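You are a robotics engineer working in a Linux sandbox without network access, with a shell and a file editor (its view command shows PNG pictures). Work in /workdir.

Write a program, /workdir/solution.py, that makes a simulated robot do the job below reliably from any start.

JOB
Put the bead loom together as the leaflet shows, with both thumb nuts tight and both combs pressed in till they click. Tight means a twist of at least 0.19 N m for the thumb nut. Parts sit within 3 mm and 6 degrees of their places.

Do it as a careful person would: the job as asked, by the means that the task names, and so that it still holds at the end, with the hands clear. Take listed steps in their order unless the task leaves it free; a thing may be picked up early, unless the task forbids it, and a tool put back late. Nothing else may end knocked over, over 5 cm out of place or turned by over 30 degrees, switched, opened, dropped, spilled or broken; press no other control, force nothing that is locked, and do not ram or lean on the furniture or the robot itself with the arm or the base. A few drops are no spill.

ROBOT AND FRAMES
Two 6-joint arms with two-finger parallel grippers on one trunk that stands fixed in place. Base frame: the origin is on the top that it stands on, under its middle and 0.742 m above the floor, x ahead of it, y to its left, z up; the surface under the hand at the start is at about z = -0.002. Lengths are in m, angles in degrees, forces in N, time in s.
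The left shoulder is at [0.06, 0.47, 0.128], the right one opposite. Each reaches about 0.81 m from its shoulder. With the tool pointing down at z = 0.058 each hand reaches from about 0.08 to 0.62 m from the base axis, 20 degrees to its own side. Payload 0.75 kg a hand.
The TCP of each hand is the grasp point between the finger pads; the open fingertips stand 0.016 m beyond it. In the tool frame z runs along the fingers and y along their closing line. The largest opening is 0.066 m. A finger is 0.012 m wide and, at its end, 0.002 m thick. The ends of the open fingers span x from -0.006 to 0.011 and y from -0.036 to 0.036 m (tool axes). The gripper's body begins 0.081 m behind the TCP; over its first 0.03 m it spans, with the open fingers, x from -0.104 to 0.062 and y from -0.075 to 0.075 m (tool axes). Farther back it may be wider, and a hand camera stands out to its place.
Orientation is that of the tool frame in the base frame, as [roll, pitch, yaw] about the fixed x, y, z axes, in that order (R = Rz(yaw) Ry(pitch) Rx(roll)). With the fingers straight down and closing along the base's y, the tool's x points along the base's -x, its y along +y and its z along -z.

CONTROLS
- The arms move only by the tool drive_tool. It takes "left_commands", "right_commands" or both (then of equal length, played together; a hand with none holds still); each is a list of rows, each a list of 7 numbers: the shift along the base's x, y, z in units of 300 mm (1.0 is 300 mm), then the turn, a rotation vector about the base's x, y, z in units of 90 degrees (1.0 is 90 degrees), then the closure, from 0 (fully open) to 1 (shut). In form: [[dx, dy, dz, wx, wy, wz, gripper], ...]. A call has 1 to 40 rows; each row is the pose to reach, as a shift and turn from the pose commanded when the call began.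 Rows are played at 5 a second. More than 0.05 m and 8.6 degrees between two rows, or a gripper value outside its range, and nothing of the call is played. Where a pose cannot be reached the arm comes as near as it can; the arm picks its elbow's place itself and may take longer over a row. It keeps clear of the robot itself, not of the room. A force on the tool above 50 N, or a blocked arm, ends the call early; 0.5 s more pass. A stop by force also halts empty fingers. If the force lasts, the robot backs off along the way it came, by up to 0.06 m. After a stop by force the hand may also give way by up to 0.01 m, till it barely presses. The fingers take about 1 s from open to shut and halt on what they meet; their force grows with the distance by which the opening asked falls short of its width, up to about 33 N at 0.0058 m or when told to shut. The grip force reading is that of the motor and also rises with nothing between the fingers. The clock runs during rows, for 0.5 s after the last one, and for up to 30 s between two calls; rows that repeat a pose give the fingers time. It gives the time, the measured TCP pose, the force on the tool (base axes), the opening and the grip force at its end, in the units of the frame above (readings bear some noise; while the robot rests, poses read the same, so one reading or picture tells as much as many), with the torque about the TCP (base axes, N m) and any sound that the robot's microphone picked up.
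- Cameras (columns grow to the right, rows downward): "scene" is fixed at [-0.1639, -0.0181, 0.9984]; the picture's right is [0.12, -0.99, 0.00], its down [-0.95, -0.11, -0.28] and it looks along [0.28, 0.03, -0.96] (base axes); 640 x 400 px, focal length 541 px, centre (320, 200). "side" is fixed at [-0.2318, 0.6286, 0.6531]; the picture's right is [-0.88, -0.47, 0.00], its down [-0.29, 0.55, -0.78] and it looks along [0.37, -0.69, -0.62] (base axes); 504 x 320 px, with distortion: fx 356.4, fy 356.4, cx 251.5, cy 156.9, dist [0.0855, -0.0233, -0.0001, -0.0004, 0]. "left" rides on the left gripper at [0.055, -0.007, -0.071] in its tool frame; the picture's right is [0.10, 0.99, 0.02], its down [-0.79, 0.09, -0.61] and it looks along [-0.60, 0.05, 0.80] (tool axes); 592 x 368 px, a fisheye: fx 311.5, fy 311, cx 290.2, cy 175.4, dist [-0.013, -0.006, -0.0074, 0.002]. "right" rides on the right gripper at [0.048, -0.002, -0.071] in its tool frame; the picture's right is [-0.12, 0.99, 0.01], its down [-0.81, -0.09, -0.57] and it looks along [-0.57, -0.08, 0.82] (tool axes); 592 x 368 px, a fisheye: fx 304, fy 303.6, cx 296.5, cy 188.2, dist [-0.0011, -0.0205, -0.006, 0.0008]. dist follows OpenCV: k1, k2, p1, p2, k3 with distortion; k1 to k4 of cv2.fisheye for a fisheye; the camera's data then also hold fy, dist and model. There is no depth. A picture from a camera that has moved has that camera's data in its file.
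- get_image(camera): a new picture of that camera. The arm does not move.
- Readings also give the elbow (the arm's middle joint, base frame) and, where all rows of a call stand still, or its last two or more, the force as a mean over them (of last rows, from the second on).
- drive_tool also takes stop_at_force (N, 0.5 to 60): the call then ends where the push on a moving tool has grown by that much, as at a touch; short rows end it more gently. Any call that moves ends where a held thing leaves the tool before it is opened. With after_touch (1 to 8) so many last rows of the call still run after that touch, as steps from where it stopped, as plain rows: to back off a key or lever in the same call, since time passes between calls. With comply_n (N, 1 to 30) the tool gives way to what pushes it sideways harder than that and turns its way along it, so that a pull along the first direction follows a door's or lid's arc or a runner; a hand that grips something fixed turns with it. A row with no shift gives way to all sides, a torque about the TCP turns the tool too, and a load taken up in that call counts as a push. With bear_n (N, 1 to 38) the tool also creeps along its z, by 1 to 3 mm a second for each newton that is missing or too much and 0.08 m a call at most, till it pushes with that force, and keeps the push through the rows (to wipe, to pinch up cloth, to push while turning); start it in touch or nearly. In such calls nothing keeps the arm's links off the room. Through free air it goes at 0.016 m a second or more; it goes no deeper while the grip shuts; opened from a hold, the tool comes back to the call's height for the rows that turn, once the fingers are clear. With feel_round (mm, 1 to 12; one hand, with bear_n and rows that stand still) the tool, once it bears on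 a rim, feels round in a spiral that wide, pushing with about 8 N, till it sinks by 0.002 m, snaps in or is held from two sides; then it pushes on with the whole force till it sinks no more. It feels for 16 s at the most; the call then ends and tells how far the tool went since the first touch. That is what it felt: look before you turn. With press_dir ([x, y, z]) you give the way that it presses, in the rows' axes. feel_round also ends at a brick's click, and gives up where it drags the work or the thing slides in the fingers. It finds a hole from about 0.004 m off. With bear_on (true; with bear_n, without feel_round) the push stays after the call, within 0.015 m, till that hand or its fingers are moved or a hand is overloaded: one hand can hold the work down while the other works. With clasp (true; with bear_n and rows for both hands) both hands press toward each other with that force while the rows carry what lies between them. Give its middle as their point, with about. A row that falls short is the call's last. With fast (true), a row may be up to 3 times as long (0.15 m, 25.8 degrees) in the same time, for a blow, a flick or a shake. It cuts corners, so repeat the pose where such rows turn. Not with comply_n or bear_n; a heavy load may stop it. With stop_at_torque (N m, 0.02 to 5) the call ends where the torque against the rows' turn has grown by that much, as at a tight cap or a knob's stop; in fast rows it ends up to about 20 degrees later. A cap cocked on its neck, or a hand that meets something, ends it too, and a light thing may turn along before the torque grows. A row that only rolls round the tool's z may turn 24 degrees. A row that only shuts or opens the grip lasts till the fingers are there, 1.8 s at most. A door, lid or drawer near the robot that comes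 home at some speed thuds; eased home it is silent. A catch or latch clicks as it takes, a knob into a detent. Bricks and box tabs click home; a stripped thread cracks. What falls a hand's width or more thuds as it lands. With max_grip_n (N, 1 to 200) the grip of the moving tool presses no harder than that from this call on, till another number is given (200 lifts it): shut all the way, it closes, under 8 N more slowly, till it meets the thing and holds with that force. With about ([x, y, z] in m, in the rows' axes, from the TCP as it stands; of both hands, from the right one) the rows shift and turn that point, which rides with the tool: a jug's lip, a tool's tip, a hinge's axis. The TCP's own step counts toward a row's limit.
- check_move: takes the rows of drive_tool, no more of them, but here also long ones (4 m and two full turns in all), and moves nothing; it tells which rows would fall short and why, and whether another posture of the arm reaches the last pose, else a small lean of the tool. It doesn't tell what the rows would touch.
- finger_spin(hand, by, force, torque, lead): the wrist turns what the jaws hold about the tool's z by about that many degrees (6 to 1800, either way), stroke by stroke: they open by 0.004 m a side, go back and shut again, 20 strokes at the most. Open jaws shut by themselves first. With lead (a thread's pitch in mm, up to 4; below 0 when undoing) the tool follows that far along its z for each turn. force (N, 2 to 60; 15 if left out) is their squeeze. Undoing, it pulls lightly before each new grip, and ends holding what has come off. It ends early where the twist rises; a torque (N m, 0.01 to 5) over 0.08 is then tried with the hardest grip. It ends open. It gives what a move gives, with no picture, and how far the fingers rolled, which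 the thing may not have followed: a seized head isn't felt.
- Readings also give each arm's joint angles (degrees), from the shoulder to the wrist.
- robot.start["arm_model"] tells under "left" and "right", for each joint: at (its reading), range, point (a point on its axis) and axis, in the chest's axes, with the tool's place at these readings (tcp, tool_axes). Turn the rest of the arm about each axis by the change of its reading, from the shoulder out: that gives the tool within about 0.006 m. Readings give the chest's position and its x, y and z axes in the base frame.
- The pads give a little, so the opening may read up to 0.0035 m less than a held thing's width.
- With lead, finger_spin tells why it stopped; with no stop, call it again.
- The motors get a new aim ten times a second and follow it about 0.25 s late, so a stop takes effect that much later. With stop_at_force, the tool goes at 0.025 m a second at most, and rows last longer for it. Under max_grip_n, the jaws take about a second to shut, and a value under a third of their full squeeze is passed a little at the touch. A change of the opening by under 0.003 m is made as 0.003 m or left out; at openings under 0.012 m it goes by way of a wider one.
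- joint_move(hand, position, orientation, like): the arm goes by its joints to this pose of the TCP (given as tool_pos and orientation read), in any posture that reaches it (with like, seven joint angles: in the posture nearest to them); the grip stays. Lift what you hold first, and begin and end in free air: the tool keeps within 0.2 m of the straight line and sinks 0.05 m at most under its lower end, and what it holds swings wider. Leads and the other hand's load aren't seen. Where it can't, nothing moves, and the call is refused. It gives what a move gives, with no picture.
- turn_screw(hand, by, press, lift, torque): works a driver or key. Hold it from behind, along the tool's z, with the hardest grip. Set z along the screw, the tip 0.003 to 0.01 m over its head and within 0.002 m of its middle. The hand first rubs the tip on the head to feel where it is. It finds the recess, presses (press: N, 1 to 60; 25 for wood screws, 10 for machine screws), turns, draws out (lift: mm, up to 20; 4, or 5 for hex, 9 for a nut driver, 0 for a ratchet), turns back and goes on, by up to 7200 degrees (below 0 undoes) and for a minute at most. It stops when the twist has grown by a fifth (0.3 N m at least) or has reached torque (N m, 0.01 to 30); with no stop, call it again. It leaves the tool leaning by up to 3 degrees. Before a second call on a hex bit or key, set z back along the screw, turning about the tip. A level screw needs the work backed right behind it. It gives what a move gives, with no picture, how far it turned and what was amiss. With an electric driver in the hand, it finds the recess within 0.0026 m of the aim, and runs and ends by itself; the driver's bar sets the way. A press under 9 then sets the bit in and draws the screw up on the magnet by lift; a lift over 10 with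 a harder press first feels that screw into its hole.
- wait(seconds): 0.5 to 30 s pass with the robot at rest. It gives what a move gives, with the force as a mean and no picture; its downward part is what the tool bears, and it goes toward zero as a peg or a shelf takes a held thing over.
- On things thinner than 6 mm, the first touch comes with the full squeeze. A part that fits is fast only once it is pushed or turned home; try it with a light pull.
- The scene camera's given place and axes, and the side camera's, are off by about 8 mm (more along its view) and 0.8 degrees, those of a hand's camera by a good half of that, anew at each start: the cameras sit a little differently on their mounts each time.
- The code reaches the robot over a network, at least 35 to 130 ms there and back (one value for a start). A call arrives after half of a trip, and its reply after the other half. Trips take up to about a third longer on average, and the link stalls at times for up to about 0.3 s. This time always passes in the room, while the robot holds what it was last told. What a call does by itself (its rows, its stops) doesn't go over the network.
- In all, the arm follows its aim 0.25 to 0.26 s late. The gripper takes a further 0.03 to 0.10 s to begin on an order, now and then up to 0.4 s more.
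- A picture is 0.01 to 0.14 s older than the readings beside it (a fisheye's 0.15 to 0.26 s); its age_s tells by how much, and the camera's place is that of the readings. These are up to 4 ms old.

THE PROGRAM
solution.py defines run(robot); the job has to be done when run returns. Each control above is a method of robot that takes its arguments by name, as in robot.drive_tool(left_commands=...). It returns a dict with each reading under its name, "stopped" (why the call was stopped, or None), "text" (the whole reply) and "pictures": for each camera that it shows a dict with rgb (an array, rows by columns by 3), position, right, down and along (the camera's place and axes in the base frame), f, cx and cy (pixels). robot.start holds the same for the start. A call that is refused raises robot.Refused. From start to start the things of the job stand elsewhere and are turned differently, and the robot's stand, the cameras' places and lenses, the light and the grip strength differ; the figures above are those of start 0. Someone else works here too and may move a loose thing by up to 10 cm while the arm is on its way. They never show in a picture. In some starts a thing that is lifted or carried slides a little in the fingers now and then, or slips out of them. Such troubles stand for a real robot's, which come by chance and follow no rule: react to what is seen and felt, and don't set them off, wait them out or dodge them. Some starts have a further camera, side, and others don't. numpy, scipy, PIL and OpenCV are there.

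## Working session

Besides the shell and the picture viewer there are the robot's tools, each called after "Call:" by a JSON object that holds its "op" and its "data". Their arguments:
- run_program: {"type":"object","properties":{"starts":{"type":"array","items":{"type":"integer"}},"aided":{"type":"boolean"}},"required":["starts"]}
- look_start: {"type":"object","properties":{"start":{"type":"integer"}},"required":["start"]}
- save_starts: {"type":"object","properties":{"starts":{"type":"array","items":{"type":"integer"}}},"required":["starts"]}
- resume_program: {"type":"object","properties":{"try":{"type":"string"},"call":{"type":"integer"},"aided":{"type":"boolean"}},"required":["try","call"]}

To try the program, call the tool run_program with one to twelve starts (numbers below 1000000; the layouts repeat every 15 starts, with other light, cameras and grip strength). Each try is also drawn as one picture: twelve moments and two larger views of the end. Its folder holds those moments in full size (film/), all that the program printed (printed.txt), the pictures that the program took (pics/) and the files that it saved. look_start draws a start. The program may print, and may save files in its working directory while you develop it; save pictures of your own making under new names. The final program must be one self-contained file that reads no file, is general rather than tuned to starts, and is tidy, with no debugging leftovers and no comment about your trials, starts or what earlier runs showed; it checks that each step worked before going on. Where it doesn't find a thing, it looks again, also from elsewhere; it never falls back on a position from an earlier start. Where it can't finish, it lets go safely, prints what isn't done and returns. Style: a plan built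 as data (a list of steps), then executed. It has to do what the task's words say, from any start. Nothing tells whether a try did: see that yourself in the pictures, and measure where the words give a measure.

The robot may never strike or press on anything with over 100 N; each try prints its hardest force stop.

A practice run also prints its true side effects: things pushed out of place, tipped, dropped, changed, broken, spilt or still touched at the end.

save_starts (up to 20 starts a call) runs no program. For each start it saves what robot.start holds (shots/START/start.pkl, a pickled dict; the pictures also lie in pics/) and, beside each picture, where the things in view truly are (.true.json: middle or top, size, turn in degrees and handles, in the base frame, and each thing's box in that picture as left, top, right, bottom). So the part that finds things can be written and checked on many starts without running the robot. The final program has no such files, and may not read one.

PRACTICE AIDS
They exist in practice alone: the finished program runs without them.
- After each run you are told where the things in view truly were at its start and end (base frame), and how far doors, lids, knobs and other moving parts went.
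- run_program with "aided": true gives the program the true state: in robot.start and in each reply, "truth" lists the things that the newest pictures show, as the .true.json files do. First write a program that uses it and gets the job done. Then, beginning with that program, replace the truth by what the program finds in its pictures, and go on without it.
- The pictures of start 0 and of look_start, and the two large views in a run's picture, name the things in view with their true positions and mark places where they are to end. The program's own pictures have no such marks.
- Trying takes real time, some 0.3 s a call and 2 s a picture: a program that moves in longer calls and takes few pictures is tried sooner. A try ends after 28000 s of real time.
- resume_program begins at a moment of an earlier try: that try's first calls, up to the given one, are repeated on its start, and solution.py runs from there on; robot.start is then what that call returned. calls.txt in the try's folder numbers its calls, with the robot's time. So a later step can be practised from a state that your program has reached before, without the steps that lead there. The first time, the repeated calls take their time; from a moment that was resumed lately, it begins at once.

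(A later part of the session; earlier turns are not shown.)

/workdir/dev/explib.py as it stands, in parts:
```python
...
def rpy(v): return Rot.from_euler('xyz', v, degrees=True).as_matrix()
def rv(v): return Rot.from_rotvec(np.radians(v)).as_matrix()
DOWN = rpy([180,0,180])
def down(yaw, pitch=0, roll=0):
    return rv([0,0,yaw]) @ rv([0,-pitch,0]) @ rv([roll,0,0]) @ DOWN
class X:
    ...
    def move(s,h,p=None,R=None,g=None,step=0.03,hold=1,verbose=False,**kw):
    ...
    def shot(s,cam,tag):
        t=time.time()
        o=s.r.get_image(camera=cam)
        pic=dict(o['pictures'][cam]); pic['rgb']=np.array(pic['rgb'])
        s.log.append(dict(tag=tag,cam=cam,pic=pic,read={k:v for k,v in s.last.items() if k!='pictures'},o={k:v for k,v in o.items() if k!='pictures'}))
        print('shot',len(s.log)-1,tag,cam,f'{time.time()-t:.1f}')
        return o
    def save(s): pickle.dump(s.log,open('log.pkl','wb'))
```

View /tmp/m2.jpg

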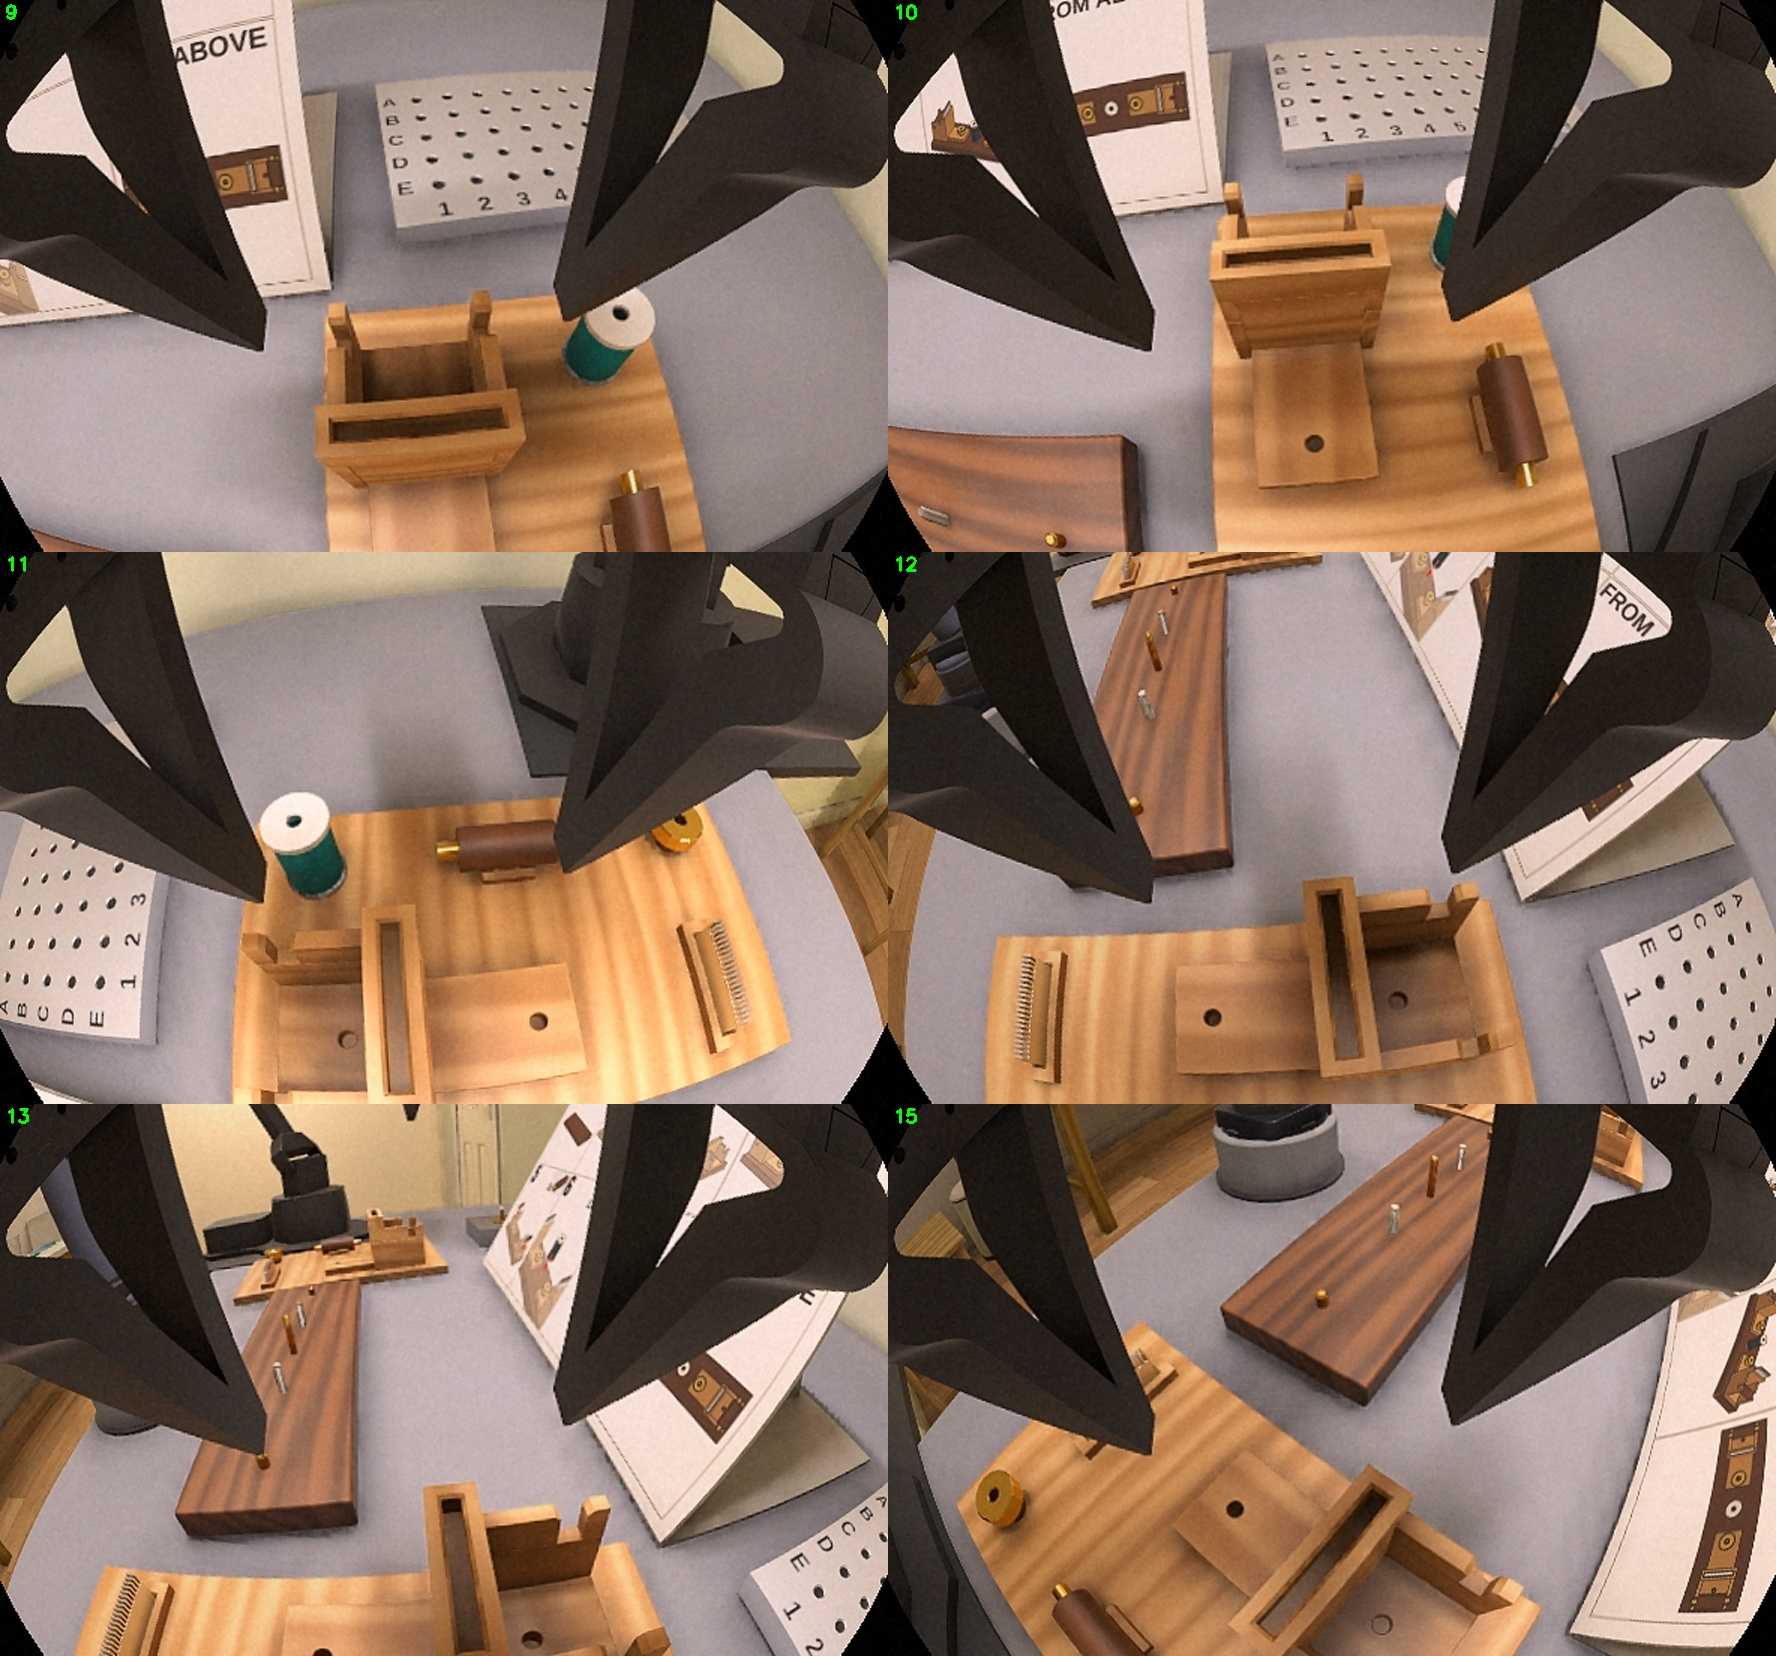

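View /tmp/m.jpg

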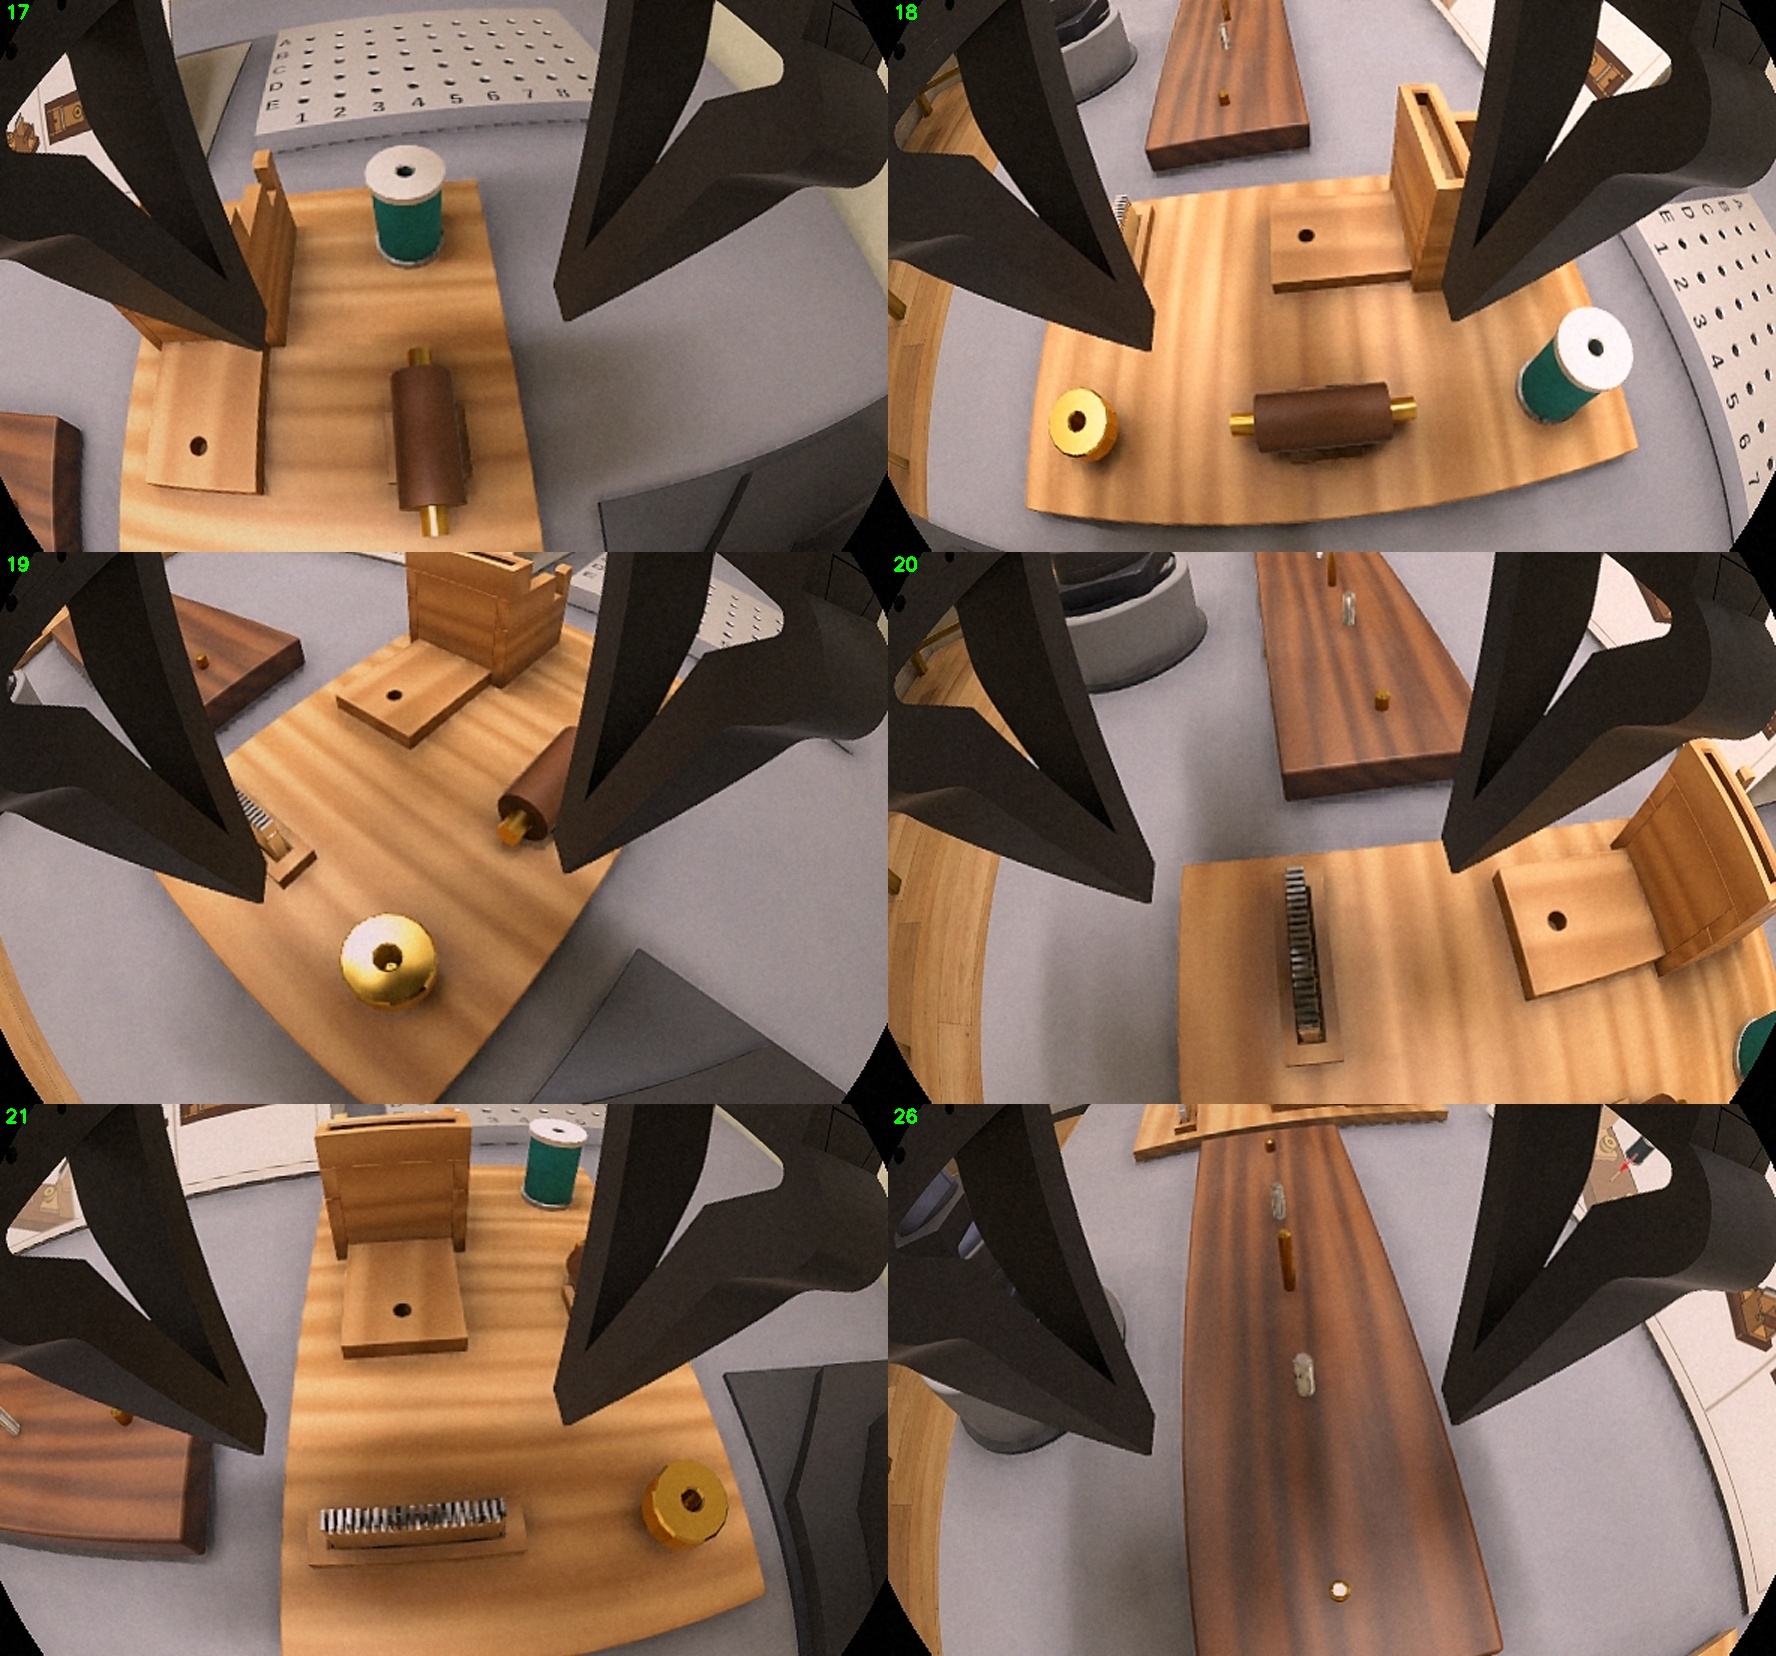

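```bash
cd /workdir; cat > dev/layout.py <<'E'
import json,numpy as np,pickle
from collections import defaultdict
D=defaultdict(list)
for i in range(15):
    T=json.load(open(f'shots/{i}/pics/000_scene.true.json'))['things']
    b=[t for t in T if t['name']=='loom base'][0]; s=b['size'][0]/0.3; z0=b['foot_top_z'][0]
    D['base'].append(np.array(b['size'])/s*1000)
    for side in('left','right'):
        B=[t for t in T if t['name']==side+' loom parts board'][0]
        D['board'].append(np.array(B['size'])/s*1000)
        a=np.radians(B['yaw']+90); R=np.array([[np.cos(a),np.sin(a)],[-np.sin(a),np.cos(a)]])
        for t in T:
            if t['name'] in('loom end','roller','thread spool','warp comb','thumb nut') and (t['centre'][1]>0)==(side=='left'):
                p=R@(np.array(t['centre'][:2])-B['centre'][:2])/s*1000
                D[side,t['name']].append(np.r_[p,(np.array(t['foot_top_z'])-z0)/s*1000,np.array(t['size'])/s*1000,t['yaw']-B['yaw']-90,t['tilt']])
np.set_printoptions(suppress=True,linewidth=200)
for k,v in D.items(): print(k,len(v),np.mean(v,0).round(1),np.std(v,0).round(1))
from scipy.spatial.transform import Rotation as Rot
for h in('left','right'):
  A=[]
  for i in range(15):
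    m=pickle.load(open(f'shots/{i}/start.pkl','rb'))['arm_model'][h]
    P=np.array(m['point']+[m['tcp']]); X=np.array(m['axis']+list(np.array(m['tool_axes'])))
    for j in range(7):
        if j==2: continue
        R=Rot.from_rotvec(-np.radians(m['at'][j])*X[j]/np.linalg.norm(X[j])).as_matrix()
        P[j+1:]=(P[j+1:]-P[j])@R.T+P[j]; X[j+1:]=X[j+1:]@R.T
    A.append(np.r_[P*1000,X])
  print(h); print(np.c_[np.mean(A,0),np.std(A,0)].round(3))
for i in range(15):
    s=pickle.load(open(f'shots/{i}/start.pkl','rb'))
    for h in('left','right'):
        p=s['pictures'][h]; R=Rot.from_euler('xyz',s[h+'_orientation'],degrees=True).as_matrix()
        print(i,h,(R.T@(p['position']-s[h+'_tool_pos'])*1000).round(1),(R.T@p['along']).round(2),(R.T@p['right']).round(2),p['f'],p['cx'],p['cy'],p['rgb'].shape,p.get('model'), s['pictures']['scene'].get('model'),s['pictures']['scene']['rgb'].shape)
E
python3 dev/layout.py
```

```text
base 15 [300.   90.   49.8] [0.  0.3 0.2]
board 30 [149.8 239.9  20.1] [0.2 0.5 0.3]
('left', 'loom end') 15 [ 40.9 -35.   12.1  71.9 111.9  56.   60.1   0.    0. ] [0.3 0.4 0.4 0.4 0.4 0.3 0.3 0.  0. ]
('left', 'roller') 15 [ -0.2  41.9  12.1  31.7  19.7  60.1  19.7 -90.    0. ] [0.5 0.4 0.4 0.5 0.3 0.3 0.3 0.  0. ]
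('left', 'warp comb') 15 [-80.  -35.3  12.1  34.    5.   45.9  22.1   0.    0. ] [0.4 0.5 0.4 0.4 0.2 0.3 0.3 0.  0. ]
('left', 'thumb nut') 15 [-85.1  41.6  16.   30.   26.1  26.1  14.1  90.    0. ] [0.5 0.6 0.4 0.4 0.3 0.3 0.2 0.  0. ]
('right', 'loom end') 15 [ 41.   34.8  12.1  71.9 111.9  56.   60.1   0.    0. ] [0.4 0.4 0.4 0.4 0.4 0.3 0.3 0.  0. ]
('right', 'roller') 15 [ -0.2 -42.1  12.1  31.7  19.7  60.1  19.7 -90.    0. ] [0.5 0.4 0.4 0.5 0.3 0.3 0.3 0.  0. ]
('right', 'thread spool') 15 [ 85.1 -42.1  12.1  51.9  28.   28.   40.  -90.    0. ] [0.5 0.5 0.4 0.5 0.3 0.3 0.3 0.  0. ]
('right', 'warp comb') 15 [-79.9  34.9  12.1  34.    5.   45.9  22.1   0.    0. ] [0.4 0.7 0.4 0.4 0.2 0.3 0.3 0.  0. ]
('right', 'thumb nut') 15 [-85.  -42.2  16.   30.   26.1  26.1  14.1  90.    0. ] [0.5 0.5 0.4 0.4 0.3 0.3 0.2 0.  0. ]
left
[[ 60.    470.    -48.      0.      0.      0.   ]
 [ 60.    470.     -0.      0.      0.      0.   ]
 [ 60.    470.     -0.      0.      0.      0.   ]
 [119.545 470.002 300.032   0.039   0.02    0.028]
 [119.554 469.997 500.037   0.039   0.028   0.055]
 [119.56  470.007 600.028   0.041   0.026   0.039]
 [119.557 470.003 704.758   0.064   0.035   0.051]
 [119.485 470.008 799.753   0.074   0.041   0.054]
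 [  0.      0.     -1.      0.      0.      0.   ]
 [  0.      1.      0.      0.      0.      0.   ]
 [  0.      0.      0.      0.      0.      0.   ]
 [  0.      1.     -0.      0.      0.      0.   ]
 [ -0.      0.     -1.      0.      0.      0.   ]
 [ -0.      1.      0.      0.      0.      0.   ]
 [ -0.      0.     -1.      0.      0.      0.   ]
 [  1.     -0.001   0.001   0.      0.      0.   ]
 [  0.001   1.      0.      0.      0.      0.   ]
 [ -0.001  -0.      1.      0.      0.      0.   ]]
right
[[  60.    -470.     -48.       0.       0.       0.   ]
 [  60.    -470.      -0.       0.       0.       0.   ]
 [  60.    -470.      -0.       0.       0.       0.   ]
 [ 119.531 -469.979  300.029    0.024    0.023    0.033]
 [ 119.528 -470.009  500.048    0.054    0.016    0.041]
 [ 119.516 -469.999  600.03     0.054    0.034    0.032]
 [ 119.505 -470.001  704.779    0.071    0.023    0.057]
 [ 119.427 -470.001  799.78     0.068    0.044    0.058]
 [   0.       0.       1.       0.       0.       0.   ]
 [   0.       1.       0.       0.       0.       0.   ]
 [   0.       0.       0.       0.       0.       0.   ]
 [   0.       1.       0.       0.       0.       0.   ]
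 [  -0.       0.       1.       0.       0.       0.   ]
 [   0.       1.      -0.       0.       0.       0.   ]
 [  -0.       0.       1.       0.       0.       0.   ]
 [   1.       0.001    0.001    0.       0.       0.   ]
 [  -0.001    1.      -0.       0.       0.       0.   ]
 [  -0.001    0.       1.       0.       0.       0.   ]]
0 left [ 55.4  -6.4 -70.8] [-0.6   0.05  0.8 ] [0.1  0.99 0.01] 311.5 290.2 175.4 (368, 592, 3) fisheye None (400, 640, 3)
0 right [ 47.4  -3.2 -70.6] [-0.57 -0.08  0.82] [-0.12  0.99  0.01] 304.0 296.5 188.2 (368, 592, 3) fisheye None (400, 640, 3)
1 left [ 47.4  -0.7 -65.9] [-0.62  0.09  0.78] [ 0.11  0.99 -0.03] 323.9 278.2 185.2 (368, 592, 3) fisheye None (400, 640, 3)
1 right [ 47.7   1.6 -67.4] [-0.51 -0.    0.86] [-0.1   0.99 -0.06] 292.7 278.2 187.8 (368, 592, 3) fisheye None (400, 640, 3)
2 left [ 51.9  -2.1 -65. ] [-0.54  0.02  0.84] [0.1  0.99 0.04] 302.5 288.1 181.1 (368, 592, 3) fisheye None (400, 640, 3)
2 right [ 50.9  -2.  -68.5] [-0.56 -0.08  0.82] [-0.11  0.99  0.02] 289.9 289.0 184.1 (368, 592, 3) fisheye None (400, 640, 3)
3 left [ 49.5  -6.8 -65.8] [-0.57  0.08  0.82] [ 0.07  1.   -0.06] 296.2 294.9 180.2 (368, 592, 3) fisheye None (400, 640, 3)
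3 right [ 53.1   8.2 -65.4] [-0.55 -0.04  0.84] [-0.06  1.    0.01] 292.6 289.4 189.9 (368, 592, 3) fisheye None (400, 640, 3)
4 left [ 53.9  -5.  -66.1] [-0.6   0.07  0.8 ] [0.14 0.99 0.01] 331.2 284.2 188.0 (368, 592, 3) fisheye None (400, 640, 3)
4 right [ 51.4   7.  -69.4] [-0.6  -0.09  0.79] [-0.11  0.99  0.03] 293.0 299.7 180.8 (368, 592, 3) fisheye None (400, 640, 3)
5 left [ 51.5  -6.1 -65.2] [-0.57 -0.02  0.82] [0.11 0.99 0.1 ] 302.9 297.9 173.0 (368, 592, 3) fisheye None (400, 640, 3)
5 right [ 53.3  -3.2 -70.5] [-0.55 -0.01  0.83] [-0.12  0.99 -0.08] 308.7 292.4 189.1 (368, 592, 3) fisheye None (400, 640, 3)
6 left [ 48.6  -8.9 -69.6] [-0.53  0.    0.85] [0.11 0.99 0.07] 304.9 304.9 195.0 (368, 592, 3) fisheye None (400, 640, 3)
6 right [ 54.6   7.9 -70.6] [-0.54 -0.03  0.84] [-0.03  1.    0.02] 302.9 295.1 191.5 (368, 592, 3) fisheye None (400, 640, 3)
7 left [ 48.8  -4.  -69.1] [-0.6 -0.   0.8] [0.1  0.99 0.08] 303.3 299.4 184.1 (368, 592, 3) fisheye None (400, 640, 3)
7 right [ 49.9   0.8 -68. ] [-0.55 -0.03  0.83] [-0.01  1.    0.03] 324.3 298.3 187.0 (368, 592, 3) fisheye None (400, 640, 3)
8 left [ 47.5  -7.6 -69.7] [-0.6   0.02  0.8 ] [ 0.03  1.   -0.  ] 298.7 293.4 187.9 (368, 592, 3) fisheye None (400, 640, 3)
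8 right [ 48.7   4.9 -69.4] [-0.6  -0.08  0.8 ] [-0.12  0.99  0.01] 309.9 303.3 177.8 (368, 592, 3) fisheye None (400, 640, 3)
9 left [ 53.1  -1.4 -65.4] [-0.57 -0.03  0.82] [0.01 1.   0.04] 317.2 291.0 190.3 (368, 592, 3) fisheye None (400, 640, 3)
9 right [ 55.3  -0.4 -69. ] [-0.56  0.    0.83] [0.04 1.   0.03] 299.3 285.9 191.9 (368, 592, 3) fisheye None (400, 640, 3)
10 left [ 47.4  -4.5 -71.1] [-0.53  0.06  0.85] [ 0.06  1.   -0.03] 319.7 297.0 185.9 (368, 592, 3) fisheye None (400, 640, 3)
10 right [ 55.5   5.1 -68.9] [-0.57  0.    0.82] [-0.07  1.   -0.05] 280.6 285.4 187.9 (368, 592, 3) fisheye None (400, 640, 3)
11 left [ 46.7  -3.6 -65.9] [-0.63 -0.01  0.78] [0.08 0.99 0.09] 291.3 298.3 186.2 (368, 592, 3) fisheye None (400, 640, 3)
11 right [ 49.2   0.9 -69.7] [-0.64 -0.1   0.76] [-0.13  0.99  0.02] 323.5 307.3 188.7 (368, 592, 3) fisheye None (400, 640, 3)
12 left [ 47.   -8.9 -68. ] [-0.56  0.01  0.83] [0.05 1.   0.02] 282.4 293.1 188.9 (368, 592, 3) fisheye None (400, 640, 3)
12 right [ 45.3  -4.3 -65.3] [-0.55  0.02  0.83] [-0.03  1.   -0.04] 300.3 313.8 189.4 (368, 592, 3) fisheye None (400, 640, 3)
13 left [ 46.2  -0.5 -65.6] [-0.6   0.06  0.8 ] [ 0.09  1.   -0.01] 291.2 307.5 184.3 (368, 592, 3) fisheye None (400, 640, 3)
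13 right [ 48.9  -1.2 -65.4] [-0.53 -0.07  0.85] [-0.07  1.    0.03] 333.5 313.8 181.7 (368, 592, 3) fisheye None (400, 640, 3)
14 left [ 56.5  -1.1 -70.9] [-0.6   0.08  0.79] [ 0.11  0.99 -0.02] 287.2 278.2 175.3 (368, 592, 3) fisheye None (400, 640, 3)
14 right [ 51.4   7.4 -65.8] [-0.52 -0.    0.86] [-0.08  1.   -0.05] 313.0 294.8 190.9 (368, 592, 3) fisheye None (400, 640, 3)
```

```bash
cd /workdir; cat > dev/click.py <<'E'
import numpy as np,pickle
from scipy.optimize import least_squares
from scipy.spatial.transform import Rotation as Rot
np.set_printoptions(suppress=True,linewidth=200)
L=pickle.load(open('runs/002_start0/log.pkl','rb')); s=1.047
tile={9:(0,0),10:(888,0),11:(0,552),12:(888,552),13:(0,1104),15:(888,1104),17:(0,0),18:(888,0),19:(0,552),20:(888,552),21:(0,1104),26:(888,1104)}
P=dict(p0=0,p1=16,s0=4,s1=12,sy=24,h1=-40,h2=28,fy=22,fz=6,n1=48,ci=22,hz=50,bt=18,dw=120,st=50,sh=38,dh=24,bx=-50,by=256,ba=94.,ch=42,n0=38)
def E(x,y,z): return f'[{x}+41,{y}+35,{z}+12]'
def B(x,y,z): return f'[bx+({x})*np.cos(np.radians(ba))-({y})*np.sin(np.radians(ba)),by+({x})*np.sin(np.radians(ba))+({y})*np.cos(np.radians(ba)),{z}]'
SP='[85,-42,52]'; NT='[-85,-42,30]'
O={9:[(E('p1',28,60),316,406),(E('p1',-28,60),520,389),(E('p0',-28,60),526,437),(E('p0',28,60),315,459),(E('s1','sy',60),331,421),(E('s1','-sy',60),507,406),(E('s0','-sy',60),510,425),(E('s0','sy',60),331,444),(E(56,28,'hz'),328,305),(E(56,'ci','hz'),345,303),(E(56,'-ci','hz'),473,291),(E(56,-28,'hz'),490,291),(SP,621,313)],
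12:[(E('p0',28,60),1303,880),(E('p1',28,60),1354,877),(E('p1',-28,60),1381,1070),(E('p0',-28,60),1321,1077),(E('s0','sy',60),1320,895),(E('s1','sy',60),1341,894),(E('s1','-sy',60),1361,1056),(E('s0','-sy',60),1335,1060),(E('h1',0,'fz'),1213,1017),(E('h2',0,'fz'),1398,1000),(E(-56,'fy','fz'),1176,965),(E(-56,'-fy','fz'),1176,1074),(E('n1',28,'hz'),1451,886),(E(56,28,'hz'),1474,882),(E(56,'ci','hz'),1479,895),(E('n1','ci','hz'),1455,899),('[-120,75,12]',997,937),(B(-150,-45,'bt'),1233,849),(B('-st',0,'sh'),1143,694),(B(0,0,50),1149,634),(E('n0',28,'ch'),1424,890)],
11:[(E('p1',-28,60),362,908),(E('p0',-28,60),415,904),(E('h1',0,'fz'),539,1021),(E('h2',0,'fz'),348,1040),(E(-56,'-fy','fz'),569,964),(E(-56,'fy','fz'),585,1070),(SP,293,821),(NT,681,820),('[-120,75,12]',790,1042)],
21:[(E(-56,'fy','fz'),341,1347),(E(-56,'-fy','fz'),468,1342),(E(-56,'fy',0),343,1357),(E(-56,'-fy',0),467,1352),(E('h1',0,'fz'),402,1310),(E('p0',28,60),316,1129),(E('p0',-28,60),471,1122),(SP,558,1130),(NT,691,1499),('[-120,-75,12]',765,1592)],
18:[('[-120,-75,12]',1028,507),('[120,-75,12]',1637,447),(SP,1595,347),(NT,1076,421),(E('h1',0,'fz'),1306,235),(E('p0',28,60),1399,86),(E('p0',-28,60),1437,187),(E(-56,'-fy','fz'),1273,284),(E(-56,'-fy',0),1274,293),(B(-150,45,'bt'),1146,153),(B(-150,-45,'bt'),1309,125),(B(-150,45,0),1151,171),(B(-150,-45,0),1310,145),(B('-dw',0,'dh'),1224,95)],
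15:[(E('h1',0,'fz'),1236,1509),(E('h2',0,'fz'),1382,1624),(E('p0',28,60),1370,1466),(E('p1',28,60),1412,1495),(E('p0',-28,60),1232,1620),(NT,995,1495),('[-120,75,12]',1140,1323),('[120,75,12]',1541,1608),(B(-150,45,'bt'),1220,1307),(B(-150,-45,'bt'),1367,1386),(B(-150,-45,0),1367,1405),(B('-dw',0,'dh'),1322,1295),(B('-st',0,'sh'),1395,1208),(B('-st',0,'bt'),1393,1230),(B(0,0,50),1435,1157),(B(0,0,'bt'),1431,1194),(B('st',0,'sh'),1463,1147)],
13:[(E('p0',28,60),1424-1000,1487),(E('p1',28,60),477,1483),(E('h2',0,'fz'),532,1639),(E(-56,'fy','fz'),287,1606),('[-120,75,12]',105,1567),(E(56,28,'hz'),606,1496),(E('n1',28,'hz'),582,1497),(E('n0',28,'ch'),555,1510),(B(-150,45,'bt'),176,1514),(B(-150,-45,'bt'),357,1502),(B(-150,45,0),181,1536),(B(-150,-45,0),357,1525),(B('-dw',0,'dh'),263,1457),(B('-st',0,'sh'),277,1364),(B(0,0,50),288,1317)]}
def proj(p,X):
    r=np.hypot(X[:,0],X[:,1]); t=np.arctan2(r,X[:,2]); k=p['dist']; td=t*(1+k[0]*t**2+k[1]*t**4+k[2]*t**6+k[3]*t**8)
    return np.c_[p['f']*td*X[:,0]/r+p['cx'],p['fy']*td*X[:,1]/r+p['cy']]
Rb=Rot.from_euler('z',1,degrees=True).as_matrix(); tb=np.array([193,-258,-2.4])
def res(x):
    d=dict(zip(P,x)); d['np']=np; out=[]
    for n,(i,obs) in enumerate(O.items()):
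        c=x[len(P)+6*n:][:6]; p=L[i]['pic']
        R=Rot.from_rotvec(np.radians(c[3:])).as_matrix()@np.c_[p['right'],p['down'],p['along']]; t=p['position']*1000+c[:3]
        X=np.array([eval(o[0],d) for o in obs])*s@Rb.T+tb
        uv=np.array([[591-((o[1]-tile[i][0]+.5)/1.5-.5),367-((o[2]-tile[i][1]+.5)/1.5-.5)] for o in obs])
        out.append((proj(p,(X-t)@R)-uv).ravel())
    return np.concatenate(out)
r=least_squares(res,np.r_[list(P.values()),np.zeros(6*len(O))],loss='soft_l1')
print({k:round(float(v),1) for k,v in zip(P,r.x)}); print(np.c_[list(O),r.x[len(P):].reshape(-1,6).round(1)]); print(r.fun.std(),abs(r.fun).max())
E
python3 dev/click.py
```

```text
{'p0': -0.4, 'p1': 14.3, 's0': 3.6, 's1': 9.9, 'sy': 23.7, 'h1': -41.0, 'h2': 29.3, 'fy': 21.8, 'fz': 7.2, 'n1': 47.7, 'ci': 22.4, 'hz': 46.3, 'bt': 16.5, 'dw': 121.1, 'st': 49.8, 'sh': 37.2, 'dh': 24.4, 'bx': -47.4, 'by': 260.1, 'ba': 93.3, 'ch': 43.4, 'n0': 39.0}
[[ 9.  -3.4  1.8 -1.5 -0.  -0.8  1.5]
 [12.   0.5 -4.3  1.3 -0.1  0.2  2. ]
 [11.   3.   2.9  0.2 -0.1 -0.4  1.9]
 [21.  -0.6  6.   0.5 -1.1  0.5  1.3]
 [18.   0.4 -3.6  1.7 -0.7  0.4  2. ]
 [15.   2.8 -3.7  3.2 -0.8 -0.3  1.7]
 [13.  -1.2 -3.8 -1.9 -0.2 -0.7  2.1]]
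0.982016713128521 5.374419538183872
```

```bash
cd /workdir; cat > dev/kin0.py <<'E'
def chain(h):
    sg=1 if h=='left' else -1
    P=np.array([[60,0,80.2],[60,0,128.2],[119.55,0,428.2],[119.55,0,628.2],[119.55,0,728.2],[119.55,0,833],[119.47,0,928]])+[-0.1,470*sg-0.1,0]
    A=np.array([[0,0,-sg],[0,1,0],[0,1,0],[0,0,-sg],[0,1,0],[0,0,-sg]],float)
    return P,A
def fk(h,q,jac=False):
    P,A=chain(h); R=np.eye(3); t=np.zeros(3); ax=[]; pt=[]
    for j in range(6):
        ax.append(R@A[j]); pt.append(R@P[j]+t)
        R=R@rv(A[j]*q[j]); t=pt[-1]-R@P[j]
    p=R@P[6]+t
    if jac:
        ax=np.array(ax); return p,R,np.r_[np.radians(np.cross(ax,p-np.array(pt))).T,ax.T]
    return p,R
def ik(h,p,R,q):
    q=np.array(q,float)
    for i in range(30):
        p0,R0,J=fk(h,q,True); e=np.r_[p-p0,np.degrees(Rot.from_matrix(R@R0.T).as_rotvec())]
        d=np.linalg.solve(J,e); q+=d*min(1,20/(abs(d).max()+1e-9))
        if abs(d).max()<1e-5: break
    return q
def readq(h,o):
    q=np.delete(o[h+'_joint angles'],2)
    return ik(h,np.array(o[h+'_tool_pos'])*1000,rpy(o[h+'_orientation']),q)
E
cat dev/explib.py dev/kin0.py > solution.py; cat >> solution.py <<'E'
def run(robot):
    x=X(robot); steps=[]
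    for h in('left','right'): x.R[h]=DOWN
    try:
        x.move('right',[0.27,-0.27,0.22]); x.move('left',[0.25,0.27,0.24])
        x.shot('scene','s')
        for h,sg in(('right',-1),('left',1)):
            x.move(h,[0.33,0.12*sg,0.17],down(0,10))
            for g in(0,0.3,0.55,0.8,1):
                x.move(h,g=g,hold=3); x.shot(h,'finger')
            x.move(h,[0.2,0.25*sg,0.17],down(0),g=0)
            bx=0.193 if sg<0 else 0.134
            for p,yaw in(([0.04,0.2,0.16],90),([0.05,0.25,0.11],90),([0.05,0.235,0.105],70),([0.0,0.30,0.09],20),([0.07,0.30,0.1],0),([-0.08,0.305,0.07],60),([-0.085,0.225,0.07],90),([-0.085,0.225,0.12],90),([-0.05,0.25,0.15],30)):
                x.move(h,[bx+p[0],p[1]*sg,p[2]],down(-sg*yaw),hold=3); x.shot(h,'part')
            for p,yaw in(([0.15,0.09,0.15],0),([0.145,0.09,0.07],0),([0.14,0.05,0.07],10),([0.14,0.0,0.085],-10),([0.14,0.05,0.07],60),([0.14,0.13,0.07],0),([0.145,0.09,0.07],0),([0.165,0.09,0.07],0),([0.145,0.09,0.07],0),([0.125,0.09,0.07],0),([0.145,0.09,0.07],0),([0.145,0.09,0.07],-15),([0.145,0.09,0.07],0),([0.145,0.09,0.07],15),([0.145,0.09,0.07],0)):
                x.move(h,[p[0],p[1]*sg,p[2]],down(-sg*yaw),hold=3); x.shot(h,'part')
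            x.move(h,[0.2,0.08*sg,0.11],down(0))
            if sg<0:
                q0=ik(h,x.p[h]*1000,x.R[h],readq(h,x.last))
                for k in list(range(1,9))+list(range(7,-9,-1))+list(range(-7,9))+list(np.arange(7.75,-1,-0.25)):
                    q=q0+k*np.array([.2,.2,-.2,.4,.4,.4]); p,R=fk(h,q)
                    o=x.move(h,p/1000,R,hold=1); steps.append((q,readq(h,o),o[h+'_contact_force'],o[h+'_moment'],o[h+'_joint angles']))
                for i in range(4):
                    o=robot.wait(seconds=2); steps.append((q,readq(h,o),o[h+'_contact_force'],o[h+'_moment'],o[h+'_joint angles']))
            x.move(h,[0.27,0.3*sg,0.2],down(0))
    finally:
        x.save(); pickle.dump(steps,open('steps.pkl','wb'))
E
```

```text
(no output)
```

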